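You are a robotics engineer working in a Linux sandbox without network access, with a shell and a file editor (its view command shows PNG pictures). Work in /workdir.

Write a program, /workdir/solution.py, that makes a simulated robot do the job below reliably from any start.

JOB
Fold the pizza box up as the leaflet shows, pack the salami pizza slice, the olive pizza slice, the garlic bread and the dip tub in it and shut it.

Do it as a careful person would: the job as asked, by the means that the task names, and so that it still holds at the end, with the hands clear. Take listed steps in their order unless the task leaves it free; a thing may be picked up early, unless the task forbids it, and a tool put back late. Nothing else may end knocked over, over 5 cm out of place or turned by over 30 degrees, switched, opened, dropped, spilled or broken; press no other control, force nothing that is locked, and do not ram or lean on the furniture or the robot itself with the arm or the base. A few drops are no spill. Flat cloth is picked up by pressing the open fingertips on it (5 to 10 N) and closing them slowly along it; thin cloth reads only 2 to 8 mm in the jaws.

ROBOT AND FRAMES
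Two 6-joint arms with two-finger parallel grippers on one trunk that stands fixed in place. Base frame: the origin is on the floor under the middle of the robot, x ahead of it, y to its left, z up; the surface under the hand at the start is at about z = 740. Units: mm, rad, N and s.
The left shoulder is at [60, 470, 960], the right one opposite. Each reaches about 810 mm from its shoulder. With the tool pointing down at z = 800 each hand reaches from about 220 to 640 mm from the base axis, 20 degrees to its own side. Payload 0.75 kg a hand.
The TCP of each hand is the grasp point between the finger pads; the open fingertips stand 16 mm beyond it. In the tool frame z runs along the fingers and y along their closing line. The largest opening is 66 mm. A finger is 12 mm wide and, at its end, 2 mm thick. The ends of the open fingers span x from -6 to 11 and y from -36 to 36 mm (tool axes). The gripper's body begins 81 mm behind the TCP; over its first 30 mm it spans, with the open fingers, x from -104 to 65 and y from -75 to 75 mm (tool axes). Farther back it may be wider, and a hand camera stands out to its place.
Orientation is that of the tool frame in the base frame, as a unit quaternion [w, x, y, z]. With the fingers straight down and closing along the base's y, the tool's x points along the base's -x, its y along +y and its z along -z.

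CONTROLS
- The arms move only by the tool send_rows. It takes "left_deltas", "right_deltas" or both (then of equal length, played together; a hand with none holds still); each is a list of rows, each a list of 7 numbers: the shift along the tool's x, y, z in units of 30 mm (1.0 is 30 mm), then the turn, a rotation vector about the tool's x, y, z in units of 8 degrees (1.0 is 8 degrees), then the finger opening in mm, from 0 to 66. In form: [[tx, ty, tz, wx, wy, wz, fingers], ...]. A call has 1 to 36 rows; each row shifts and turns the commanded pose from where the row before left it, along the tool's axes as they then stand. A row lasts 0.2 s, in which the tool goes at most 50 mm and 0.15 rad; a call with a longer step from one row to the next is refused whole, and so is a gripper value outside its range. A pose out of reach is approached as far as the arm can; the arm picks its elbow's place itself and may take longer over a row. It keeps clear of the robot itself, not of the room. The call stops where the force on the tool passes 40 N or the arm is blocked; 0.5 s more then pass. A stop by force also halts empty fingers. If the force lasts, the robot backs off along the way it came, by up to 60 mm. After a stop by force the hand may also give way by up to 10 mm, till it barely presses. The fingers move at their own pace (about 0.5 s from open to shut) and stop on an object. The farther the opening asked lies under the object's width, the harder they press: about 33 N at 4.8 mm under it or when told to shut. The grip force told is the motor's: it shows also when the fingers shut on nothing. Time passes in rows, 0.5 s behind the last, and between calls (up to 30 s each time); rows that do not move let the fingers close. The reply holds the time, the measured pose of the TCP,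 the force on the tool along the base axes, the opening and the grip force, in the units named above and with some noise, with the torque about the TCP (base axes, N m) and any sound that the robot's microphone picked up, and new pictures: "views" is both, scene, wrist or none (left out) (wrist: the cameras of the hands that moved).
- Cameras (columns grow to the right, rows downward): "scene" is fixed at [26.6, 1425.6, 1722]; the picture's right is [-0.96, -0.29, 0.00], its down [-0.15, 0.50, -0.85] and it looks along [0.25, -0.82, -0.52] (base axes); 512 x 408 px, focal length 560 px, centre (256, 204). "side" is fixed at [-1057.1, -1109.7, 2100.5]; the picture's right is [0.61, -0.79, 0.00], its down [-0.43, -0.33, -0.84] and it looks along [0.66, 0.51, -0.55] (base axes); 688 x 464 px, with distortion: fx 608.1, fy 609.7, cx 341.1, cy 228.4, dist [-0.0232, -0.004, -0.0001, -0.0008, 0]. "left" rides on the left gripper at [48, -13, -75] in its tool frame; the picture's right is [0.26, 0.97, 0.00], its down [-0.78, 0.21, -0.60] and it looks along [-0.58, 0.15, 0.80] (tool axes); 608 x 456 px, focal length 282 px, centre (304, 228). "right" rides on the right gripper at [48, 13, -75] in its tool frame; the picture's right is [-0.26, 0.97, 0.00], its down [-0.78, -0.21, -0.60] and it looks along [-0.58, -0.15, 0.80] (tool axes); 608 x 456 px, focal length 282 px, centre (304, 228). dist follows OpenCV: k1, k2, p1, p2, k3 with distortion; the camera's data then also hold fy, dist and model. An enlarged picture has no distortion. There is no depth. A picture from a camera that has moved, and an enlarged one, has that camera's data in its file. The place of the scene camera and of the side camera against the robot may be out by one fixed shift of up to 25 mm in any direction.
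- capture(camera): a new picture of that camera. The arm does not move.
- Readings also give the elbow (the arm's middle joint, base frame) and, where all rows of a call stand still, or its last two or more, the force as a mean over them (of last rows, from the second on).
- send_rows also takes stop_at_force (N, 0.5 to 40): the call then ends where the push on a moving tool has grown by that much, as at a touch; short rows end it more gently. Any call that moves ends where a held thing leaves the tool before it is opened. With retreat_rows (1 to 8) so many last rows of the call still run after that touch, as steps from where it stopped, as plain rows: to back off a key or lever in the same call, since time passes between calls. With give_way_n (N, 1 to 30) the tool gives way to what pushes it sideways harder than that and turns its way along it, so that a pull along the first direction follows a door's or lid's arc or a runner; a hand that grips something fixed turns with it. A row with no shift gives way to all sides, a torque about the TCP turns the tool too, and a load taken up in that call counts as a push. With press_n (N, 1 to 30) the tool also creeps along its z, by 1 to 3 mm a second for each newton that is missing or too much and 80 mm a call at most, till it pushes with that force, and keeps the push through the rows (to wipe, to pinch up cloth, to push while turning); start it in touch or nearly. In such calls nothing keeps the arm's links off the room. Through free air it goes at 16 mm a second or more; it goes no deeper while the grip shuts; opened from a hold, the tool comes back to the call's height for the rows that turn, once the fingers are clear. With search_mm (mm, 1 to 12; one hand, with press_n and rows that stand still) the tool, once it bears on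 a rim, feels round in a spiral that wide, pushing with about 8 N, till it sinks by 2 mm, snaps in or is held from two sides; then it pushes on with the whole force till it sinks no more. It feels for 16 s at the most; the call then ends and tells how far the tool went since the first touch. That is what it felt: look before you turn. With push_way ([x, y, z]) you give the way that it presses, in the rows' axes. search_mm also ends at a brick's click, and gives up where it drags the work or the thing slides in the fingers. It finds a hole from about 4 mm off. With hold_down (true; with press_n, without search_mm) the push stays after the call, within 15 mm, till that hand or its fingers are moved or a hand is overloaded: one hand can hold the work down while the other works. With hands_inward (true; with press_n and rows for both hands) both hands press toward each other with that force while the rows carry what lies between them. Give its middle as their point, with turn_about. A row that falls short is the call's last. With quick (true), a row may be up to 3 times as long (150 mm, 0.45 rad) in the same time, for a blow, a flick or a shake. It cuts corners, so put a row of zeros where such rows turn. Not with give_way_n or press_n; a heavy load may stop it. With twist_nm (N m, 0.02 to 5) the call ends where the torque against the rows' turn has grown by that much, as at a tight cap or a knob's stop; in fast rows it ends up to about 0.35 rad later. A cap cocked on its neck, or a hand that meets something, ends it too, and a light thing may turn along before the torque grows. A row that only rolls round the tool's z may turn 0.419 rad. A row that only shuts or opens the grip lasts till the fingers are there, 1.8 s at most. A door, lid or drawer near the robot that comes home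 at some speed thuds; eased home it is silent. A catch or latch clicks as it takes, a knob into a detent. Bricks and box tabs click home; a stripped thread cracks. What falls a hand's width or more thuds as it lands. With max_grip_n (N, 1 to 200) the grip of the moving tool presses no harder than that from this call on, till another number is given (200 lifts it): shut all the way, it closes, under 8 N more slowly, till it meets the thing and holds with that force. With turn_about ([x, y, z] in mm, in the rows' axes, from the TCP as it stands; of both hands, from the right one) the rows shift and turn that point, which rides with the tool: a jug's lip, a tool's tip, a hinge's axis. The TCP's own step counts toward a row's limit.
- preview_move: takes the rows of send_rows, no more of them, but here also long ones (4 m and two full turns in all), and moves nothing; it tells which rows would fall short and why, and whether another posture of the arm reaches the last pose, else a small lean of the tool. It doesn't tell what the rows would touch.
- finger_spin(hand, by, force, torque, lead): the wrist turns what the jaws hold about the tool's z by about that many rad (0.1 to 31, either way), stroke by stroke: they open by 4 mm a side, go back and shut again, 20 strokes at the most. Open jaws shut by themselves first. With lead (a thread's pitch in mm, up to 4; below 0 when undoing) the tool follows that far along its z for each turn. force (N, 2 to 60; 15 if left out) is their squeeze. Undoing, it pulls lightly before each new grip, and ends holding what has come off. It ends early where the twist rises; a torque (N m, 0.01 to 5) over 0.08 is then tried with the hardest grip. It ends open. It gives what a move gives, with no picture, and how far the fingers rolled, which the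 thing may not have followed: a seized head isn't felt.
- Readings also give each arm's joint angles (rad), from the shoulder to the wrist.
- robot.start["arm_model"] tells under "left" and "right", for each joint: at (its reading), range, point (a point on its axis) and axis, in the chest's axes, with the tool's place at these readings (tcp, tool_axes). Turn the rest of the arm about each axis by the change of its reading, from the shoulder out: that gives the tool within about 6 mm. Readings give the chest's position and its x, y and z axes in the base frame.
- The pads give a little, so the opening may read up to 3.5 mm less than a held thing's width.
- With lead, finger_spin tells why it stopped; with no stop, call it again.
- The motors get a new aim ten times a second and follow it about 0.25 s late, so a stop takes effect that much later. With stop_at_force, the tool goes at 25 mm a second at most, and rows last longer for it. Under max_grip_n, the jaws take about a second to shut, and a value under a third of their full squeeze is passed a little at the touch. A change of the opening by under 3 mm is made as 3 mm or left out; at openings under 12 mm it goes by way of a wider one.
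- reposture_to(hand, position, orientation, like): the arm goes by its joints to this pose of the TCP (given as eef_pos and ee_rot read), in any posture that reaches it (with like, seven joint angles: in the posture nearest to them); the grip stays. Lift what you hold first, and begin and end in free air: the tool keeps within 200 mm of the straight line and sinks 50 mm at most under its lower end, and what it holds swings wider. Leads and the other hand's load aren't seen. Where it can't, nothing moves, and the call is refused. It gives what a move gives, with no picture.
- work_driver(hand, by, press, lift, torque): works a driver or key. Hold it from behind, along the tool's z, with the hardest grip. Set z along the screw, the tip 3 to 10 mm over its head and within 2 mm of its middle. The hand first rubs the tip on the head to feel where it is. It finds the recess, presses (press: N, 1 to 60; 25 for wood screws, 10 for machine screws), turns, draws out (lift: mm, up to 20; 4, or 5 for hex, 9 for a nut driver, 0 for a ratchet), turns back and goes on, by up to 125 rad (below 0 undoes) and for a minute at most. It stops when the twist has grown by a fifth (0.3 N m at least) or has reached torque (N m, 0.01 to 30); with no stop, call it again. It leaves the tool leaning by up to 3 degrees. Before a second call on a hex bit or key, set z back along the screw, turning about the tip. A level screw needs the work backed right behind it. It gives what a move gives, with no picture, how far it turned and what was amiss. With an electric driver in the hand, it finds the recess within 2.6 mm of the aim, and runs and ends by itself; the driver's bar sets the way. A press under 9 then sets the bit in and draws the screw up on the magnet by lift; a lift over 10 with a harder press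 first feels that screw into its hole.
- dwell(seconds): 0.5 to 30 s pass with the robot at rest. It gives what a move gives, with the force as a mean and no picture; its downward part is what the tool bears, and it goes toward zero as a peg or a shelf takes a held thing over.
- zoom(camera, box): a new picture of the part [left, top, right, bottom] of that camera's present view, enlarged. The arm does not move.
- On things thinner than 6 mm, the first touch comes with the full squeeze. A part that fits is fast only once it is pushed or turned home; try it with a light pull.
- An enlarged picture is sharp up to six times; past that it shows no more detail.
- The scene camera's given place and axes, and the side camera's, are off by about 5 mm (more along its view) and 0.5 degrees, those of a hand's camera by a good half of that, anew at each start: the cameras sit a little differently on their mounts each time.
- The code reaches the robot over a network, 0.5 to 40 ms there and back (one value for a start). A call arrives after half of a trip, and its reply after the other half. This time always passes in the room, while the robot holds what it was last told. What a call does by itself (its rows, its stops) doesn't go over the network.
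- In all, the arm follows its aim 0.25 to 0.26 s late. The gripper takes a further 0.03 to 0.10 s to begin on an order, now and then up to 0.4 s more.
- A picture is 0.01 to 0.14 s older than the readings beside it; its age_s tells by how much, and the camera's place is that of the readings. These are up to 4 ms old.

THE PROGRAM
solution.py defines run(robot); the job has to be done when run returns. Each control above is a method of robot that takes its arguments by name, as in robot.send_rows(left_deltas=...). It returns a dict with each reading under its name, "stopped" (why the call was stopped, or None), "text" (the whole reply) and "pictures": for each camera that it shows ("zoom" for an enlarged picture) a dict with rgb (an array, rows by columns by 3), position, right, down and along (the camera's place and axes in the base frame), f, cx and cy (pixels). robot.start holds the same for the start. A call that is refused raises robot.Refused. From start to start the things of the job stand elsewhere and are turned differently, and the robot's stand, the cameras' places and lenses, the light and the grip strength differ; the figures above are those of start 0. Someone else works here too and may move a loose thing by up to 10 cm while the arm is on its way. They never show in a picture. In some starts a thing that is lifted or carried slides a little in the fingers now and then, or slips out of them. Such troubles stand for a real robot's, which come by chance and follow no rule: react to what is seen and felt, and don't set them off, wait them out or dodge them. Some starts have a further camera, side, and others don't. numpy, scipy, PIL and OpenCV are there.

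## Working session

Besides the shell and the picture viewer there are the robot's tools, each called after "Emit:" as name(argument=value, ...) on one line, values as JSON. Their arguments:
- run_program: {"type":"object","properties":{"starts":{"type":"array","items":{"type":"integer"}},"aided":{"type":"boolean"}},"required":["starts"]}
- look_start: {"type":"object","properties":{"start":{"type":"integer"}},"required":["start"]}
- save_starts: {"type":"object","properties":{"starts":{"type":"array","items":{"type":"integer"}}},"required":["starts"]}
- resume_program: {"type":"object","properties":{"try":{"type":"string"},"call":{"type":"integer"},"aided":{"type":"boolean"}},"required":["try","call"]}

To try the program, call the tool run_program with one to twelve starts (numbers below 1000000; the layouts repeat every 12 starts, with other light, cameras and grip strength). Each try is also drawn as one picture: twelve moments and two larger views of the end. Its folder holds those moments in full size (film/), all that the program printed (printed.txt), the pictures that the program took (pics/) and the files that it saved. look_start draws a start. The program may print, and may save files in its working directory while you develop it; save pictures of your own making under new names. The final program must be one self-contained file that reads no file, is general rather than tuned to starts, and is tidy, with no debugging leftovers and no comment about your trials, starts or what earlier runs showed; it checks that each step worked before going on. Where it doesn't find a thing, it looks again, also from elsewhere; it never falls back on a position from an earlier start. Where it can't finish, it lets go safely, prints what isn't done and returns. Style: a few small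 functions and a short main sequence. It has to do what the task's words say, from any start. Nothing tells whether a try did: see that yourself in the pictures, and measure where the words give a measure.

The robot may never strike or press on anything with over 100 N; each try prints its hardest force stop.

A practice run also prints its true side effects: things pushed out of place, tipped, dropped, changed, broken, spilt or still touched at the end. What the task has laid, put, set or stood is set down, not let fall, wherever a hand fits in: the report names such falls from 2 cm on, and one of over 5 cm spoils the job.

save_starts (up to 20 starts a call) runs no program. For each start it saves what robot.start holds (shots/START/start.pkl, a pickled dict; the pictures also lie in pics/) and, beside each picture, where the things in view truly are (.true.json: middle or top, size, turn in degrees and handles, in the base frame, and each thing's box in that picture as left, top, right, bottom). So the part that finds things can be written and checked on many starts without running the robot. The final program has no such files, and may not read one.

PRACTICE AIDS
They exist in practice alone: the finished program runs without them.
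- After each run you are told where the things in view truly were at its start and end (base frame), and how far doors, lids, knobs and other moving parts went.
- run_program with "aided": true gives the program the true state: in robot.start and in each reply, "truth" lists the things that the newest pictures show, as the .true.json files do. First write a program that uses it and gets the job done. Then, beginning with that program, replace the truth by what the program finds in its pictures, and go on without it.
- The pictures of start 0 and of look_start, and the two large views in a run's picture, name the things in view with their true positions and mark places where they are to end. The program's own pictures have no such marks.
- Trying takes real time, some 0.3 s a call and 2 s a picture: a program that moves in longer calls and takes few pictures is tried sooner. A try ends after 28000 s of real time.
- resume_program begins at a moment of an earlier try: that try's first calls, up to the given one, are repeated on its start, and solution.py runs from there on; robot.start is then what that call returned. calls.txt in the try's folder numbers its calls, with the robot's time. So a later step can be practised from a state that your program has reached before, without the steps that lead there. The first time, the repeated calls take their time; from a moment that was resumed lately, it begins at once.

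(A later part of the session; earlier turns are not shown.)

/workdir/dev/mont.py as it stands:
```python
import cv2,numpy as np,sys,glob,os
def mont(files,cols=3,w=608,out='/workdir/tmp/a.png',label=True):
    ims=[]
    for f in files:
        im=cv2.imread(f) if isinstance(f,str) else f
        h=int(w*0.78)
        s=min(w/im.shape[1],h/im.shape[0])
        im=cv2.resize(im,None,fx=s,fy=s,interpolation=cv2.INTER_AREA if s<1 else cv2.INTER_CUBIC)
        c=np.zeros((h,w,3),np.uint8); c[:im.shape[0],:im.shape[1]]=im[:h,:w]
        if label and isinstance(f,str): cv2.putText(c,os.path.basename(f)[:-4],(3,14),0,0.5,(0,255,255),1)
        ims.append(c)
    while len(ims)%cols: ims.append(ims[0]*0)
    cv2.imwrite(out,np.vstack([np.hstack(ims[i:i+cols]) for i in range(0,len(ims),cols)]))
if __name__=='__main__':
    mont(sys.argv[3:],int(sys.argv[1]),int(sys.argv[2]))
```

```bash
cd /workdir; ls; ls dev tmp
```

```text
dev
pics
runs
shots
solution.py
start0
tmp
dev:
__pycache__
an1.py
an2.py
an3.py
an4.py
arms.py
base0.py
coll.py
exp.py
kin.py
model.py
mont.py
proxy.py
steps.py
top.py

tmp:
a.png
b.png
k.py
kp.py
poses.pkl
push.py
reach.py
reach2.py
reach3.py
```

```bash
cd /workdir; cat dev/steps.py; echo ------; cat tmp/push.py; echo ------; cat solution.py
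```

```text
from exp import *
from coll import clearance,hands_gap
NAMES={'right side':'near side','left side':'far side','front wall':'front','wall top':'top','inner wall':'inner','back wall':'back','lid':'lid','lid flap':'flap','right lid wing':'near wing','left lid wing':'far wing'}
for a,b in (('right','near'),('left','far')):
    for e in ('front','back'): NAMES[f'{a} {e} ear']=f'{b} {e} ear'
def short(n): return ''.join(w[0] for w in n.split()) if ' ' in n else n
class Job:
    def __init__(s,robot,f):
        s.rig,s.B,_,_=load(robot,f); s.robot=s.rig.robot; s.arm=s.rig.arm; s.ang=getattr(s.arm['left'],'ang',{}); s.see(robot.start)
    def save(s,tag): s.arm['left'].ang=s.ang; save(s.rig,s.B,tag)
    def see(s,r):
        if r.get('truth'):
            s.now=boxframe(r,s.B)
            for t in r['truth']:
                if 'now' in t: s.ang[NAMES[t['name'][10:]]]=t['now']
        return r
    def look(s): s.B=s.now
    def check(s,h,path):
        T,g=path[-1]; c=clearance(h,T,s.arm[h].opening,s.now,s.ang)[0]
        if c[0]<6: print('   !! close',h,round(c[0]),c[1:])
        d=hands_gap(s.arm['left'].aim,s.arm['left'].opening,s.arm['right'].aim,s.arm['right'].opening)
        if d<20: print('   !! hands',round(d))
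    def play(s,h,path,**k):
        path=[(s.B@T,g) for T,g in path]; r=s.see(s.rig.play({h:path},**k)); s.check(h,path); return r
    def go(s,h,T,gap=None,**k):
        r=s.see(s.rig.go(h,s.B@T,gap,**k)); s.check(h,[(s.B@T,gap)]); return r
    def aim(s,h): return inv(s.B)@s.arm[h].aim
    def at(s,h): return inv(s.B)@s.arm[h].pose()
    def line(s,h,T,gap=None,step=8,deg=4,**k):
        return s.play(h,[(M,s.arm[h].gap if gap is None else gap) for M in between(s.aim(h),T,step,deg)],**k)
    def rise(s,h,dz=60,gap=None): return s.go(h,frame(p=(0,0,dz))@s.aim(h),gap)
    def wait(s,t): return s.see(s.robot.dwell(seconds=t))
    def rep(s,txt,h='right',names=None):
        a=s.arm[h]; T=inv(s.now)@a.pose(); b=boxpos(s.rig.last)
        print(txt,apply(T,TIP).round().astype(int),'g',round(a.opening),'F',round(np.linalg.norm(a.force)),' '.join(f'{short(n)}={v:.0f}' for n,v in s.ang.items() if (abs(v)>2 if names is None else n in names)),s.now[:2,3].round().astype(int),round(np.degrees(np.arctan2(s.now[1,0],s.now[0,0]))%360),f'TILT{b[2]}' if b and b[2] else '')
    def pic(s,p,half=150): zoom_at(s.robot,apply(s.now,p),half)
    def stroke(s,h,name,F,sg,r,th,tilt,hold=3,P=12,S=10,G0=None):
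        flat=th<5; d=min(25,61-r*np.cos(np.radians(th))); t0=-3 if flat else 0; A=s.arm[h]
        def pose(z,t,g,d=d):
            a=np.radians(t); return F@tool((-d,0,z),(np.sin(a),0,-np.cos(a)),(sg,0,0),at=[2,-sg*g/2,18])
        down=lambda k:list(map(float,s.aim(h)[:3,:3].T@F[:3,:3]@unit([-k,0,-1])))
        s.go(h,pose(62,t0,66),66); s.look(); s.go(h,pose(7,t0,66),tol=1.5,step=12)
        s.play(h,[(pose(-1,t0,66),66)]*4,press_n=P-2)
        G=G0 or (r-4 if th<20 else 0)
        s.play(h,[(s.aim(h),G)]*3,max_grip_n=S); g=A.opening; dd=d-(66-g)/2; log=[f'{g:.0f}']; t=t0
        for a in (8,20,34,tilt):
            path=[(pose(-1,t0,g,dd+4),G)]*2 if a==8 else []
            path+=[(pose(-1,u,g,dd+min(12,4+u-t0)),G) for u in np.linspace(t,a,9)[1:]]; t=a
            r_=s.play(h,path,press_n=P,ramp=1e9,push_way=down(.2)); log.append(f"{s.ang[name]:.0f}/{A.opening:.0f}/{r_[h+'_grip_force']:.0f}")
            if a==20 and not G0: G=min(G,r-12)
            if r_['stopped'] or r_[h+'_grip_force']<3: break
        else: s.wait(hold)
        print('  ',*log)
        s.play(h,[(pose(12,t,66,dd+6),66)]*2); s.go(h,pose(75,t/2,66))
    def carry(s,x,y,yaw=180,v=20):
        h='right'; G=frame(p=(x,y,740))@turn((0,0,1),yaw); T=tool((99,v,28),(0,0,-1),(1,0,0))
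        s.go(h,frame(p=(0,0,55))@T,40); s.look(); s.go(h,T,40,tol=1.5); s.play(h,[(T,0)]*2,max_grip_n=20)
        s.line(h,inv(s.B)@G@T,step=12,deg=3); s.play(h,[(s.aim(h),40)]*2); s.rise(h); s.look(); s.rep('carried')
    def bend(s,h,name,F,sg,th,top=139):
        def pose(t,up=0):
            return F@frame(p=(0,0,up-1.5))@turn((0,1,0),90-t)@tool((0,0,8),(0,0,-1),(sg,0,0))
        x=frame(p=F[:3,0]*20*np.cos(np.radians(th)))
        s.go(h,x@pose(90,55),50); s.look(); s.go(h,x@pose(90),tol=2)
        s.play(h,[(M,0) for M in between(s.aim(h),pose(90),4)]+[(pose(90),0)]*2,max_grip_n=200); s.rep('  pinch',h)
        s.play(h,[(pose(t),0) for t in np.linspace(90,top,13)[1:]]); s.wait(4); s.rep('  top',h)
        s.play(h,[(pose(t),0) for t in np.linspace(top,85,11)[1:]]+[(pose(85),36)]*2); s.rise(h)
    def ear(s,h,su,sv,sy,top=152):
        def grip(a,z=24):
            a=np.radians(a); e=np.array([-su*np.sin(a),sv*np.cos(a),0]); n=np.array([su*np.cos(a),sv*np.sin(a),0])
            return tool(np.array([su*96.5,sv*98.2,z])+38*e,(0,0,-1),sy*n)
        o=frame(p=(3*su,0,0))
        s.go(h,o@grip(0,80),30,deg=8); s.look(); s.go(h,o@grip(0),30,tol=1.5); s.play(h,[(grip(0),0)]*3,max_grip_n=200); s.rep('  pinch',h)
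        for a,b in ((0,90),(90,top)):
            s.play(h,[(grip(t),0) for t in np.linspace(a,b,int((b-a)/7)+2)[1:]]); s.rep(f'  ear {b}',h)
        s.wait(4); s.play(h,[(grip(t),0) for t in np.linspace(top,90,10)[1:]]+[(grip(90),24)]*2); s.rise(h); s.rep('ear',h)
    def fold(s,h,name,F,sg,r,goal=80,top=139):
        for i in range(8):
            th=s.ang.get(name,0)
            if th>=goal: break
            if th<55: s.stroke(h,name,F,sg,r,th,48)
            else: s.bend(h,name,F,sg,th,top)
            s.rep(name,h)
    def hold(s,h,p,z,y,force=10):
        s.go(h,tool((*p,70),z,y),0); s.look(); s.go(h,tool((*p,12),z,y))
        s.play(h,[(tool((*p,4),z,y),0)]*5,press_n=force,hold_down=True,push_way=list(map(float,tool((0,0,0),z,y)[:3,:3].T@[0,0,-1.])))
def edge(p,deg): return frame(p=(*p,3))@turn((0,0,1),deg)
------
import sys,time; sys.path.insert(0,'/workdir/dev')
from steps import *
FR=['front','top','inner','near side','far side','near front ear','far front ear']
def run(robot):
    s=J=Job(robot,'037_start11/a.pkl'); J.look(); h='left'; F=edge((0,-101.7),-90)@frame(p=(0,0,-1.5)); sg=1
    def pose(x,z,t,g):
        a=np.radians(t); return F@tool((x,0,z),(-np.sin(a),0,-np.cos(a)),(sg,0,0),at=[2,-sg*g/2,18])
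    W=np.array([(112,60,35,0),(112,8,35,0),(93,9,35,0),(88,24,35,0),(76,42,35,0),(53,63,35,20),(18,76,35,45),(-11,66,35,50),(-20,56,30,48),(-23,46,25,42),(-23,34,20,35),(-17,21,10,24),(-9,15,0,12)],float)
    s.go(h,pose(*W[0]),0); s.go(h,pose(*W[1]),0,tol=2)
    for a,b in zip(W[1:],W[2:]):
        n=int(np.linalg.norm((b-a)[:2])/7)+2
        r=s.play(h,[(pose(*w),w[3]) for w in np.linspace(a,b,n+1)[1:]]); s.rep(str(b),h,FR)
        if r['stopped']: break
        if b[1] in (34,): s.pic((0,-100,30),130)
    s.play(h,[(s.aim(h),0)]*3,max_grip_n=200); s.rep('shut',h,FR); s.save('a'); s.wait(3)
    s.play(h,[(s.aim(h),30)]*3); s.rise(h); s.rep('free',h,FR); s.pic((0,-100,30),130)
------
import sys,time; sys.path.insert(0,'/workdir/dev')
from steps import *
FR=['front','top','inner']
def run(robot):
    s=J=Job(robot,'036_start11/a.pkl'); J.look()
    s.go('left',tool((0,-330,160),(0,.3,-1),(0,-1,0)))
    s.go('right',tool((0,-150,100),(0,0,-1),(0,-1,0)),66)
    for i in range(4):
        th=s.ang['top']+s.ang['inner']
        if th>28: break
        s.stroke('right','top',edge((0,-149.6),-90),1,54.4,th,40,G0=52 if th<10 else 50); s.rep('flick',names=FR)
    s.carry(385,-75)
    s.hold('right',(0,0),(0,-.8,-1),(0,-1,0),14); s.rep('hold'); s.save('a')
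```

```bash
cd /workdir; cat dev/arms.py; echo ------; cat dev/exp.py; echo ------; cat dev/model.py
```

```text
import numpy as np, cv2, pickle
from model import *
np.set_printoptions(precision=1,suppress=True,linewidth=170)
SLACK=np.radians([.17,.95,.48,.14,.3,.23])
TIP=np.array([2.,0,16])
def unit(v): v=np.array(v,float); return v/np.linalg.norm(v)
def inv(T): return np.linalg.inv(T)
def small(d): return frame(rotvec(np.radians(d[3:6])),d[:3])
def tool(tip,z,y,at=TIP):
    """Tool pose that puts its point `at` on tip, fingers along z, closing along y."""
    z=unit(z); y=unit(y-z*(z@y)); R=np.c_[np.cross(y,z),y,z]
    return frame(R,np.array(tip,float)-R@np.array(at,float))
def between(A,B,step=20,deg=5,at=TIP):
    a,b=apply(A,at),apply(B,at); w=logrot(A[:3,:3].T@B[:3,:3])
    n=max(1,int(np.ceil(max(np.linalg.norm(b-a)/step,np.degrees(np.linalg.norm(w))/deg)-1e-6)))
    out=[]
    for t in np.arange(1,n+1)/n:
        R=A[:3,:3]@rotvec(w*t); out.append(frame(R,a+t*(b-a)-R@at))
    return out
class Arm(Kin):
    def __init__(s,start,h):
        super().__init__(start,h); s.name=h
        s.cal=np.zeros(18)   # joint offsets, base shift/tilt, camera mount
        s.read(start); s.qc=s.q.copy(); s.side=np.zeros(6); s.gap=66.; s.aim=s.pose(); s.qa=s.q.copy()
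    def read(s,r):
        s.q=s.ik(reading(r,s.name),np.array(r[s.name+'_joint angles'])[J6])[0]; s.force=np.array(r[s.name+'_contact_force']); s.opening=r[s.name+'_finger_gap']
    def base(s):
        p=frame(p=s.point[1]); return p@small(s.cal[6:12])@inv(p)
    def pose(s,q=None): return s.base()@s.fk((s.q if q is None else q)+np.radians(s.cal[:6]))
    def joints(s,T,q):
        o=np.radians(s.cal[:6]); q,e=s.ik(inv(s.base())@T,q+o); return q-o,e
    def rows(s,path):
        out=[]; C=s.fk(s.qc)
        for T,gap in path:
            q,e=s.joints(T,s.qa)
            if e>1 and not getattr(s,'warned',0): s.warned=1; print('   !! out of reach',s.name,round(e,1),apply(T,TIP))
            s.side=np.clip(s.side+(q-s.qa)/np.radians(getattr(s,'ramp',.12)),-1,1)
            s.qa=q; s.qc=q+SLACK*s.side; N=s.fk(s.qc); D=inv(C)@N
            n=int(max(np.linalg.norm(D[:3,3])/48,np.linalg.norm(logrot(D[:3,:3]))/.145))+1
            for M in ([N] if n==1 else [frame(C[:3,:3]@rotvec(logrot(D[:3,:3])*t),C[:3,3]+t*(N[:3,3]-C[:3,3])) for t in np.arange(1,n+1)/n]):
                D=inv(C)@M; C=M
                out.append([*map(float,D[:3,3]/30),*map(float,np.degrees(logrot(D[:3,:3]))/8),float(gap)])
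            s.aim=T; s.gap=gap
        return out
class Rig:
    def __init__(s,robot):
        s.robot=robot; s.last=robot.start; s.arm={h:Arm(robot.start,h) for h in ('left','right')}; s.n=0; s.log=[]
    def play(s,paths,free=False,**k):
        q0={h:s.arm[h].q for h in paths}; ramp=k.pop('ramp',.12)
        for h in paths: s.arm[h].ramp=ramp
        rows={h:s.arm[h].rows(p) for h,p in paths.items()}; n=max(map(len,rows.values()))
        for h in rows: rows[h]+=[[0.]*6+[float(s.arm[h].gap)]]*(n-len(rows[h]))
        for i in range(0,n,36):
            kk={a:b for a,b in k.items() if a!='views' or i+36>=n}
            r=s.last=s.robot.send_rows(**{h+'_deltas':v[i:i+36] for h,v in rows.items()},**kk); s.n+=1
            for a in s.arm.values(): a.read(r)
            s.log.append({h:(a.qc.copy(),a.q.copy(),np.r_[r[h+'_contact_force'],r[h+'_torque']],a.fk(a.q,True)[1],bool(r['stopped']) or i+36<n) for h,a in s.arm.items()})
            odd=[l for l in r['text'].split('\n') if not l.startswith(('t:','left_','right_','chest','left joints','right joints','stops so far'))]
            if odd: print('   >>',odd)
            if r['stopped']:
                for h in paths:
                    a=s.arm[h]; a.qc=a.q.copy(); a.qa=a.q.copy(); a.side*=0; a.aim=a.pose()
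                return r
        if free:
            for h in paths:
                a=s.arm[h]; moved=(abs(a.side)>.99)&(abs(a.q-q0[h])>np.radians(.3))
                a.qc=np.where(moved,a.q+SLACK*a.side,a.qc); a.qa=a.q.copy()
                a.side=np.clip((a.qc-a.q)/SLACK,-1,1)
        return r
    def go(s,h,T,gap=None,step=22,deg=6,tol=None,**k):
        a=s.arm[h]; gap=a.gap if gap is None else gap
        for i in range(3):
            r=s.play({h:[(M,gap) for M in between(a.aim,T,step,deg)]},free=True,**k)
            if not r['stopped'] and (tol is None or np.linalg.norm(s.err(h,T))<tol): break
        return r
    def err(s,h,T=None):
        a=s.arm[h]; return apply(a.pose(),TIP)-apply(a.aim if T is None else T,TIP)
def calibrate(rig,B,obs):
    """dev: batch calibration against a known blank pose"""
    from scipy.optimize import least_squares
    from an2 import fit
    for h,a in rig.arm.items():
        D=[]
        for r in obs:
            if h in r['pictures'] and r.get('hand',h)==h:
                pic=r['pictures'][h]; C0=cam_frame(pic); C,n,med,cov=fit(pic,C0,B)
                if n>70: D.append((a.ik(reading(r,h),np.array(r[h+'_joint angles'])[J6])[0],inv(reading(r,h))@C0,C,np.linalg.cholesky(inv(cov*.1+np.diag([.4,.4,.4,.1,.1,.1])**2)).T))
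        sd=np.array([1,.4,.4,2,2,3, 4,4,2,.2,.2,.2, 2,2,3,.3,.3,.3])
        def res(y):
            a.cal=y*sd; out=[y]
            for q,M,C,W in D:
                P=a.pose(q)@small(a.cal[12:])@M; out.append(W@np.r_[C[:3,3]-P[:3,3],np.degrees(logrot(C[:3,:3]@P[:3,:3].T))])
            return np.concatenate(out)
        x=least_squares(res,np.zeros(18),loss='soft_l1',f_scale=3); a.cal=x.x*sd; a.aim=a.pose(a.qa)
        print(h,len(D),'cal',a.cal,'cost',round(x.cost))
def hinges(r): return {t['name'][10:]:round(t['now']) for t in r['truth'] if 'now' in t and abs(t['now'])>.6}
def boxpos(r):
    t=[t for t in r['truth'] if t['name']=='pizza box']
    return (t[0]['centre'],t[0]['yaw'],t[0]['tilt']) if t else None
def zoom_at(robot,P,half,cam='scene'):
    pic=robot.start['pictures'][cam] if cam in robot.start['pictures'] else robot.capture(camera=cam)['pictures'][cam]
    d=np.array(P)-pic['position']; z=d@pic['along']
    u=pic['cx']+pic['f']*(d@pic['right'])/z; v=pic['cy']+pic['f']*(d@pic['down'])/z; h=half*pic['f']/z; H,W=pic['rgb'].shape[:2]
    return robot.zoom(camera=cam,box=[int(max(0,u-h)),int(max(0,v-h*.8)),int(min(W,u+h)),int(min(H,v+h*.8))])
------
from arms import *
from an2 import truth_frame
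import os
class Logged:
    """dev: counts calls, logs replies"""
    def __init__(s,robot,n=0): s._r=robot; s.n=n; s.start=robot.start; s.Refused=robot.Refused; s.log=[]
    def __getattr__(s,k):
        f=getattr(s._r,k)
        def g(**kw):
            r=f(**kw); s.n+=1; return r
        return g
def setup(robot):
    rig=Rig(robot); B=truth_frame(robot.start['truth']); obs=[]
    P=lambda u,v,z=0:apply(B,[u,v,z]); D=lambda *d:B[:3,:3]@np.array(d,float)
    for h,views in (('right',[(P(-60,40,150),D(0,-.2,-1),D(0,-1,0)),(P(0,-20,130),D(0,-.4,-1),D(1,-.3,0)*-1),(P(0,150,110),D(0,0,-1),D(-1,-1,0))]),('left',[(P(-60,-120,150),D(0,.6,-1),D(0,-1,0)),(P(0,-60,120),D(0,.8,-1),D(1,-.3,0)),(P(-40,-150,100),D(0,.3,-1),D(.5,-1,0))])):
        for p,z,y in views:
            r=rig.go(h,tool(p,z,y),gap=66,views='wrist'); r['hand']=h; obs.append(r)
        if h=='right': rig.go(h,tool(P(40,200,150),D(0,0,-1),D(0,-1,0)),gap=0)
    calibrate(rig,B,obs)
    return rig,B,P,D
def save(rig,B,tag):
    print('== saved',tag,'at call',rig.robot.n)
    pickle.dump((rig.arm,B,rig.robot.n),open(f'{tag}.pkl','wb'))
def load(robot,f):
    arm,B,n=pickle.load(open('/workdir/runs/'+f,'rb')); rig=Rig.__new__(Rig); rig.robot=Logged(robot,n); rig.arm=arm; rig.last=robot.start; rig.n=0; rig.log=[]
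    P=lambda u,v,z=0:apply(B,[u,v,z]); D=lambda *d:B[:3,:3]@np.array(d,float)
    return rig,B,P,D
def boxframe(r,B0):
    T={t['name']:t for t in r['truth']}
    loc={'right side':(96.5,0),'left side':(-96.5,0),'front wall':(0,-101.7),'back wall':(0,101.7)}
    a=[];w=[];ya=[]
    if 'pizza box' in T: a.append((0,0)); w.append(T['pizza box']['centre'][:2]); ya.append(T['pizza box']['yaw'])
    for n,p in loc.items():
        if 'pizza box '+n in T: a.append(p); w.append(T['pizza box '+n]['pivot'][:2])
    if len(a)<2: return B0
    a=np.array(a,float);w=np.array(w,float); za=(a-a.mean(0))@[1,1j]; zw=(w-w.mean(0))@[1,1j]
    th=np.angle((zw*za.conj()).sum()+sum(15000*np.exp(1j*np.radians(y)) for y in ya)); B=turn((0,0,1),np.degrees(th)); B[:2,3]=w.mean(0)-B[:2,:2]@a.mean(0); B[2,3]=TABLE
    return B
------
import numpy as np, cv2
from kin import *
TABLE=740.; HALF=1.5
def mirror(poly): return [(-u,v) for u,v in poly[::-1]]
def both(half): return half+mirror(half)
def _panels():
    P={'base':(None,(0,0),(1,0),both([(96.5,-101.7),(96.5,101.7)])),
       'front':('base',(0,-101.7),(-1,0),both([(98.2,-151.1),(98.2,-101.7)])),
       'top':('front',(0,-149.6),(-1,0),both([(94.2,-156.4),(94.2,-151.1)])),
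       'inner':('top',(0,-156.4),(-1,0),both([(36,-204),(38,-207.2),(68,-207.2),(70,-204),(90.8,-204),(94,-156.4)])),
       'back':('base',(0,101.7),(1,0),both([(96.8,101.7),(96.8,151.3)])),
       'lid':('back',(0,149.8),(1,0),both([(93.3,151.3),(93.3,344.5)])),
       'flap':('lid',(0,343),(1,0),both([(87.8,344.5),(76,383.5)]))}
    for s,n in ((1,'near'),(-1,'far')):
        m=(lambda p:p) if s>0 else mirror
        P[n+' side']=('base',(s*96.5,0),(0,-s),m([(96.5,-99.7),(144.8,-99.7),(144.8,99.7),(96.5,99.7)]))
        P[n+' front ear']=(n+' side',(0,-98.2),(-1,0),m([(100.5,-159.5),(132.8,-159.5),(142.8,-139.5),(142.8,-99.7),(100.5,-99.7)]))
        P[n+' back ear']=(n+' side',(0,98.2),(1,0),m([(100.5,99.7),(142.8,99.7),(142.8,135),(132.8,153.7),(100.5,153.7)]))
        P[n+' wing']=('lid',(s*91.7,0),(0,-s),m([(93.3,156),(102,159),(111.8,166),(122,181),(132.4,200),(132.4,321.7),(93.3,337)]))
    return P
PANELS=_panels()
def panel_frames(ang):
    F={}
    for n,(par,piv,ax,_) in PANELS.items():
        F[n]=frame(p=(0,0,HALF)) if par is None else F[par]@turn((*ax,0),ang.get(n,0),(*piv,0))
    return F
def apply(T,X): return np.asarray(X,float)@T[:3,:3].T+T[:3,3]
def cam_frame(pic): return frame(Rot.from_matrix(np.array([pic['right'],pic['down'],pic['along']]).T).as_matrix(),pic['position'])
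def project(pic,C,X):
    Y=(X-C[:3,3])@C[:3,:3]; z=np.maximum(Y[...,2],1e-3)
    return np.stack([pic['cx']-.5+pic['f']*Y[...,0]/z,pic['cy']-.5+pic.get('fy',pic['f'])*Y[...,1]/z],-1)
def flat_outline(step=4.):
    """Points, directions and outward normals along the free edges of the flat blank."""
    pts=[];dirs=[]
    polys=[np.array(p[3],'f4') for p in PANELS.values()]
    for poly in polys:
        for a,b in zip(poly,np.roll(poly,-1,0)):
            L=np.linalg.norm(b-a); d=(b-a)/L; n=max(1,int(L/step))
            for t in (np.arange(n)+.5)/n:
                p=a+t*(b-a); o=np.array([d[1],-d[0]])
                if L>3 and all(cv2.pointPolygonTest(q,tuple(map(float,p+k*o)),False)<0 for q in polys for k in (1,3,6)):
                    pts.append(p); dirs.append(d)
    return np.array(pts,float),np.array(dirs,float)
def draw(pic,C,B,ang,col=(0,0,255),S=2):
    im=cv2.resize(np.ascontiguousarray(pic['rgb'][...,::-1]),None,fx=S,fy=S,interpolation=cv2.INTER_CUBIC)
    for n,F in panel_frames(ang).items():
        P=np.array(PANELS[n][3],float); P=np.vstack([a+(b-a)*np.linspace(0,1,12)[:,None] for a,b in zip(P,np.roll(P,-1,0))])
        X=apply(B@F,np.c_[P,np.full(len(P),HALF)])
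        ok=((X-C[:3,3])@C[:3,2])>20
        x=(project(pic,C,X)+.5)*S-.5
        for i in range(len(x)-1):
            if ok[i] and ok[i+1]: cv2.line(im,tuple((x[i]*8).astype(int)),tuple((x[i+1]*8).astype(int)),col,1,cv2.LINE_AA,3)
    return im
```

```bash
cd /workdir; sed "s#037_start11#041_start11#" tmp/push.py > solution.py; cat dev/kin.py; cat dev/coll.py; cat dev/an2.py
```

```text
import numpy as np
from scipy.spatial.transform import Rotation as Rot
def rotvec(v): return Rot.from_rotvec(v).as_matrix()
def logrot(R): return Rot.from_matrix(R).as_rotvec()
def frame(R=np.eye(3),p=(0,0,0)):
    T=np.eye(4); T[:3,:3]=R; T[:3,3]=p; return T
def turn(axis,deg,point=(0,0,0)):
    R=rotvec(np.radians(deg)*np.array(axis,float)/np.linalg.norm(axis)); return frame(R,np.array(point)-R@np.array(point,float))
def reading(r,h):
    w,x,y,z=r[h+'_ee_rot']; return frame(Rot.from_quat([x,y,z,w]).as_matrix(),r[h+'_eef_pos'])
J6=[0,1,3,4,5,6]
class Kin:
    def __init__(s,start,h):
        m=start['arm_model'][h]; c=np.array([0,0,960.])
        s.at=np.array(m['at'])[J6]; s.range=np.array(m['range'])[J6]
        s.point=np.array(m['point'])[J6]+c; ax=np.array(m['axis'])[J6]; s.axis=ax/np.linalg.norm(ax,axis=1)[:,None]
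        s.home=frame(Rot.from_matrix(np.array(m['tool_axes']).T).as_matrix(),np.array(m['tcp'])+c)
    def fk(s,q,jac=False):
        T=np.eye(4); P=[];A=[]
        Rs=rotvec(s.axis*(q-s.at)[:,None])
        for R,p,a in zip(Rs,s.point,s.axis):
            P.append(T[:3,:3]@p+T[:3,3]); A.append(T[:3,:3]@a)
            T=T@frame(R,p-R@p)
        T=T@s.home
        if not jac: return T
        A=np.array(A); return T,np.vstack([np.cross(A,T[:3,3]-np.array(P)).T,A.T])
    def ik(s,T,q):
        q=np.array(q,float)
        for _ in range(40):
            F,J=s.fk(q,True); J=J.copy(); J[3:]*=200
            e=np.r_[T[:3,3]-F[:3,3],200*logrot(T[:3,:3]@F[:3,:3].T)]
            if np.linalg.norm(e)<.02: break
            d=np.linalg.solve(J.T@J+4*np.eye(6),J.T@e)
            q=np.clip(q+d*min(1,.4/np.abs(d).max()),s.range[:,0],s.range[:,1])
        return q,np.linalg.norm(e)
from model import *
def grid(x,y,z,n=9):
    g=np.stack(np.meshgrid(*[np.linspace(a,b,max(2,int(abs(b-a)/n)+2)) for a,b in (x,y,z)],indexing='ij'),-1)
    m=np.ones(g.shape[:3],bool); m[1:-1,1:-1,1:-1]=False; return g[m]
def parts(hand,gap):
    s=1 if hand=='right' else -1
    P={'rail':grid((-28,28),(-75,75),(-112,-81)),'d405':grid((-110,-25),(-22,22),(-150,-92)),'cam':grid((40,65),(s*1,s*25),(-95,-68)),'wrist':grid((-30,30),(-35,35),(-240,-112),14)}
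    F=[]
    for z in np.arange(16,-82,-6.):
        t=min(1,(16-z)/71); x0,x1,y1=-3-27*t,7+23*t,2+24*t
        for sg in (1,-1): F+= [(x,sg*(gap/2+y),z) for x in np.linspace(x0,x1,4) for y in (0,y1)]
    P['finger']=np.array(F); return P
def panel_dist(X,F,poly):
    Y=apply(np.linalg.inv(F),X); poly=np.array(poly,float); a=poly; b=np.roll(poly,-1,0); d=b-a
    t=np.clip(((Y[:,None,:2]-a)*d).sum(-1)/(d*d).sum(-1),0,1); e=np.linalg.norm(Y[:,None,:2]-a-t[...,None]*d,axis=-1).min(1)
    c=((a[:,1]>Y[:,None,1])!=(b[:,1]>Y[:,None,1]))&(Y[:,None,0]<a[:,0]+(Y[:,None,1]-a[:,1])*d[:,0]/np.where(d[:,1]==0,1e-9,d[:,1]))
    e[c.sum(1)%2==1]=0
    return np.hypot(e,np.maximum(abs(Y[:,2])-HALF,0))
def clearance(hand,T,gap,B,ang,fingers=False):
    out=[]; Fs=panel_frames(ang)
    for k,X in parts(hand,gap).items():
        if k=='finger' and not fingers: continue
        X=apply(np.linalg.inv(B)@T,X); out.append((X[:,2].min(),k,'table'))
        for n,F in Fs.items(): out.append((panel_dist(X,F,PANELS[n][3]).min(),k,n))
    return sorted(out)
def hands_gap(Tl,gl,Tr,gr):
    from scipy.spatial import cKDTree
    L=apply(Tl,np.vstack(list(parts('left',gl).values()))); R=apply(Tr,np.vstack(list(parts('right',gr).values())))
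    return cKDTree(L).query(R)[0].min()
import sys; sys.path.insert(0,'dev')
import pickle,time
from model import *
from mont import mont
from scipy.ndimage import map_coordinates
np.set_printoptions(precision=1,suppress=True,linewidth=170)
PTS,DIRS=flat_outline()
def cardness(rgb):
    f=cv2.GaussianBlur(rgb.astype('f4'),(0,0),.7)+4
    return np.log(f[...,0]/f[...,2]), f.max(2)
def fit(pic,C0,B,sched=(50,40,30,20,14,10,6,4,3,3)):
    c,v=cardness(pic['rgb']); H,W=c.shape
    blue=cv2.GaussianBlur(pic['rgb'][...,2].astype('f4'),(0,0),.7)
    C=C0.copy()
    N=np.c_[DIRS[:,1],-DIRS[:,0],0*DIRS[:,0]]@B[:3,:3].T
    for L in sched:
        X=apply(B,np.c_[PTS,np.full(len(PTS),3.)]); X[((C[:3,3]-X)*N).sum(1)>0,2]-=3
        D=np.c_[DIRS,0*DIRS[:,0]]@B[:3,:3].T
        x=project(pic,C,X); d=project(pic,C,X+D)-x; d/=np.linalg.norm(d,axis=1)[:,None]+1e-9; n=np.c_[-d[:,1],d[:,0]]
        n*=np.sign(((project(pic,C,X+N)-x)*n).sum(1))[:,None]
        t=np.arange(-L-3,L+3.1,1.)
        S=(x[:,None]+n[:,None]*t[:,None]).astype('f4')
        get=lambda im:cv2.remap(im,S[...,0],S[...,1],cv2.INTER_LINEAR,borderValue=np.nan)
        pc,pv,pb=get(c),get(v),get(blue)
        g=(pb[:,4:-2]-pb[:,2:-4])/(pb[:,6:]+10)
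        good=(pc[:,:-6]-pc[:,6:]>.2)&(pv[:,:-6]>45)&(pb[:,6:]>1.25*pb[:,:-6])&(pv[:,6:]>90)
        g=np.where(good,np.nan_to_num(g),0)
        sc=g*np.exp(-.5*(t[3:-3]/(L*.8))**2); k=np.clip(sc.argmax(1),1,g.shape[1]-2); i=np.arange(len(k))
        ok=(g[i,k]>.08)&((X-C[:3,3])@C[:3,2]>30)
        a,b,e=g[i,k-1],g[i,k],g[i,k+1]
        off=t[3:-3][k]+np.clip(.5*(a-e)/np.minimum(a-2*b+e,-1e-6),-.5,.5)
        if ok.sum()<12: return C,0,99,None
        tgt=x+n*off[:,None]
        for it in range(3):
            J=[];x0=project(pic,C,X[ok])
            for j in range(6):
                dd=np.zeros(6);dd[j]=1e-2
                J.append(((project(pic,step(C,dd),X[ok])-x0)*n[ok]).sum(1)/1e-2)
            J=np.array(J).T; r=((tgt[ok]-x0)*n[ok]).sum(1); s=max(L/4,.6)
            w=1/(1+(r/s)**2)**2/s**2/4
            pr=np.r_[C0[:3,3]-C[:3,3],np.degrees(logrot(C0[:3,:3]@C[:3,:3].T))]; Wp=np.diag(1/np.array([12,12,12,4,4,4.])**2)
            A=J.T@(J*w[:,None])+Wp
            C=step(C,np.linalg.solve(A,J.T@(w*r)+Wp@pr))
    return C,(abs(r)<1).sum(),np.median(abs(r)),np.linalg.inv(A)
def step(C,d): return frame(rotvec(np.radians(d[3:]))@C[:3,:3],C[:3,3]+d[:3])
def truth_frame(tr):
    T={t['name']:t for t in tr}; b=T['pizza box']
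    loc={'right side':(96.5,0),'left side':(-96.5,0),'front wall':(0,-101.7),'back wall':(0,101.7),'inner wall':(0,-156.4),'wall top':(0,-149.6),'right front ear':(121.2,-98.2),'left front ear':(-121.2,-98.2),'right back ear':(121.2,98.2),'left back ear':(-121.2,98.2),'lid':(0,149.8),'lid flap':(0,343)}
    a=[(0,0)];w=[b['centre'][:2]]
    for n,p in loc.items():
        if 'pizza box '+n in T: a.append(p); w.append(T['pizza box '+n]['pivot'][:2])
    a=np.array(a,float);w=np.array(w,float); za=(a-a.mean(0))@[1,1j]; zw=(w-w.mean(0))@[1,1j]
    th=np.angle((zw*za.conj()).sum()); B=turn((0,0,1),np.degrees(th)); B[:2,3]=w.mean(0)-B[:2,:2]@a.mean(0); B[2,3]=TABLE
    return B
if __name__=='__main__':
  out=[]
  for st in (1,2,7):
    L=pickle.load(open(f'runs/006_start{st}/log.pkl','rb'))
    B=truth_frame([t for r in L for t in r['truth']]); ims=[]
    for k,r in enumerate(L[1:]):
        if not r['pictures']: continue
        h=r['cmd'][0]; pic=r['pictures'][h]; C0=cam_frame(pic)
        C,n,med,cov=fit(pic,C0,B); T=reading(r,h); Tt=C@np.linalg.inv(C0)@T
        if cov is None: continue
        if st==1: print(st,h,n,round(med,2),'tcp',Tt[:3,3]-T[:3,3],'rot',np.degrees(logrot(C[:3,:3]@C0[:3,:3].T)),'sd',np.sqrt(np.diag(cov)))
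        ims.append(draw(pic,C,B,{},S=1)); 
        out.append(dict(st=st,h=h,n=n,med=med,cov=cov,C=C,C0=C0,T=T,q=np.array(r[h+'_joint angles'])[J6],qp=np.array(L[k][h+'_joint angles'])[J6],start={'arm_model':L[0]['arm_model']},gap=r[h+'_finger_gap']))
    if st==1: mont(ims[::3][:12],4,480)
  pickle.dump(out,open('tmp/poses.pkl','wb'))
```

Emit:
resume_program(try="041_start11", call=403, aided=true)

```text
start 11: the program ran to its end; ended at 1228 s after 23 calls; force stops 0; side effects: pizza box is still touched; pizza box inner is still touched; picture: runs/042_start11/film.png
truly, at the start (base frame, mm): pizza box middle [463.0, -104.0, 741.0], turned 176.0 degrees; salami pizza slice middle [687.0, 292.0, 762.0], turned -165.0 degrees; pizza box inside top [463.0, -106.0, 743.0], turned 176.0 degrees; olive pizza slice middle [599.0, 254.0, 762.0], turned 10.0 degrees; garlic bread middle [508.0, 243.0, 761.0], turned 108.0 degrees; dip tub middle [431.0, 227.0, 763.0], turned 102.0 degrees; pizza board middle [569.0, 257.0, 746.0], turned 102.0 degrees; pizza box right side middle [342.0, -97.0, 741.0], turned to 0.0 degrees (shut 90.0, open 0.0); pizza box right front ear middle [350.0, 30.0, 741.0], turned to -0.0 degrees (shut 90.0, open 0.0); pizza box right back ear middle [335.0, -222.0, 741.0], turned to 0.0 degrees (shut 90.0, open 0.0); pizza box front wall middle [470.0, 21.0, 741.0], turned to -0.0 degrees (shut 90.0, open 0.0); pizza box wall top middle [472.0, 49.0, 741.0], turned to 0.0 degrees (shut 90.0, open 0.0); pizza box inner wall middle [474.0, 75.0, 741.0], turned to 0.0 degrees (shut 90.0, open 0.0); pizza box back wall middle [455.0, -230.0, 741.0], turned to -0.0 degrees (shut 90.0, open 0.0); pizza box right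 lid wing middle [336.0, -346.0, 741.0], turned to 0.0 degrees (shut 90.0, open 0.0); pizza box left side middle [583.0, -112.0, 741.0], turned to 0.0 degrees (shut 90.0, open 0.0)
truly, at the end (base frame, mm): pizza box middle [387.0, -72.0, 741.0], turned 180.0 degrees; salami pizza slice middle [687.0, 292.0, 762.0], turned -165.0 degrees; pizza box inside top [387.0, -74.0, 743.0], turned 180.0 degrees; olive pizza slice middle [599.0, 254.0, 762.0], turned 10.0 degrees; garlic bread middle [508.0, 243.0, 761.0], turned 108.0 degrees; dip tub middle [431.0, 227.0, 763.0], turned 102.0 degrees; pizza box inner wall middle [387.0, 20.0, 807.0], turned to 10.4 degrees (shut 90.0, open 0.0); pizza box wall top middle [387.0, 41.0, 790.0], turned to 58.6 degrees (shut 90.0, open 0.0); pizza box front wall middle [387.0, 36.0, 765.0], turned to 73.4 degrees (shut 90.0, open 0.0); pizza box left front ear middle [459.0, 27.0, 770.0], turned to 86.0 degrees (shut 90.0, open 0.0); pizza box left side middle [487.0, -73.0, 765.0], turned to 80.8 degrees (shut 90.0, open 0.0); pizza box right front ear middle [317.0, 28.0, 769.0], turned to 86.7 degrees (shut 90.0, open 0.0); pizza box right side middle [287.0, -72.0, 765.0], turned to 83.3 degrees (shut 90.0, open 0.0); pizza box left back ear middle [459.0, -173.0, 769.0], turned to 85.6 degrees (shut 90.0, open 0.0); pizza box back wall middle [386.0, -198.0, 741.0], turned to 0.1 degrees (shut 90.0, open 0.0); pizza box right back ear middle [313.0, -172.0, 768.0], turned to 86.7 degrees (shut 90.0, open 0.0)
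truly, parts that move: pizza box right side turns from 90 (shut) to 0 (open) degrees: 0 at the start, 0 to 91.4 on the way, 83.3 at the end; pizza box right front ear turns from 90 (shut) to 0 (open) degrees: -0 at the start, -0 to 105.5 on the way, 86.7 at the end; pizza box right back ear turns from 90 (shut) to 0 (open) degrees: 0 at the start, 0 to 87.1 on the way, 86.7 at the end; pizza box front wall turns from 90 (shut) to 0 (open) degrees: -0 at the start, -0.2 to 91.1 on the way, 73.4 at the end; pizza box wall top turns from 90 (shut) to 0 (open) degrees: 0 at the start, 0 to 86.1 on the way, 58.6 at the end; pizza box inner wall turns from 90 (shut) to 0 (open) degrees: 0 at the start, -1.3 to 21.1 on the way, 10.4 at the end; pizza box back wall turns from 90 (shut) to 0 (open) degrees: -0 at the start, -0.4 to 0.1 on the way, 0.1 at the end; pizza box right lid wing turns from 90 (shut) to 0 (open) degrees: 0 at the start, 0 to 0 on the way, 0 at the end
[93.  9. 35.  0.] [  -3 -197   12] g 0 F 17 ns=83 nfe=86 front=-0 fs=80 top=27 inner=0 ffe=85 [386 -72] 180 
[88. 24. 35.  0.] [  -3 -192   25] g 0 F 9 ns=83 nfe=86 front=5 fs=80 top=32 inner=2 ffe=85 [386 -72] 180 
[76. 42. 35.  0.] [  -3 -181   41] g 0 F 11 ns=83 nfe=86 front=11 fs=80 top=40 inner=5 ffe=85 [386 -72] 180 
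[53. 63. 35. 20.] [  -2 -167   55] g 19 F 10 ns=83 nfe=86 front=25 fs=80 top=48 inner=8 ffe=85 [386 -72] 180 
[18. 76. 35. 45.] [  -4 -142   65] g 45 F 15 ns=83 nfe=86 front=50 fs=80 top=50 inner=8 ffe=85 [386 -72] 180 
[-11.  66.  35.  50.] [  -5 -112   56] g 51 F 16 ns=83 nfe=86 front=68 fs=80 top=62 inner=10 ffe=85 [386 -72] 180 
[-20.  56.  30.  48.] [  -5 -103   50] g 48 F 15 ns=83 nfe=86 front=70 fs=80 top=75 inner=10 ffe=86 [386 -72] 180 
[-23.  46.  25.  42.] [ -7 -97  49] g 43 F 17 ns=83 nfe=91 front=77 fs=81 top=77 inner=10 ffe=96 [386 -72] 180 
[-23.  34.  20.  35.] [ -8 -90  44] g 37 F 17 ns=85 nfe=104 front=88 fs=85 top=76 inner=10 ffe=109 [386 -72] 180 
[-17.  21.  10.  24.] [ -9 -91  42] g 29 F 26 ns=90 nfe=106 front=91 fs=90 top=82 inner=15 ffe=110 [386 -72] 180 
[-9. 15.  0. 12.] [-11 -91  43] g 28 F 28 ns=91 nfe=105 front=91 fs=92 top=83 inner=20 ffe=109 [386 -72] 180 
shut [-11 -92  43] g 27 F 25 ns=91 nfe=105 front=91 fs=92 top=84 inner=20 ffe=106 [386 -72] 180 
== saved a at call 421
   >> ["left hand out of reach, approached as far as the arm can: row 1 (row 1: the arm can't take that pose from this posture; short by 0.0 mm and 0.07 rad)"]
free [  -4 -102   75] g 30 F 14 ns=83 nfe=87 front=74 fs=81 top=59 inner=10 ffe=86 [387 -72] 180
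```

```bash
cd /workdir; ls runs/042_start11 runs/042_start11/pics | head -40; python3 dev/mont.py 2 700 runs/042_start11/pics/*zoom*.png
```

```text
runs/042_start11:
a.pkl
calls.txt
film
film.png
pics
printed.txt
solution.py

runs/042_start11/pics:
483_scene.json
483_scene.png
484_zoom.json
484_zoom.png
491_scene.json
491_scene.png
492_zoom.json
492_zoom.png
```

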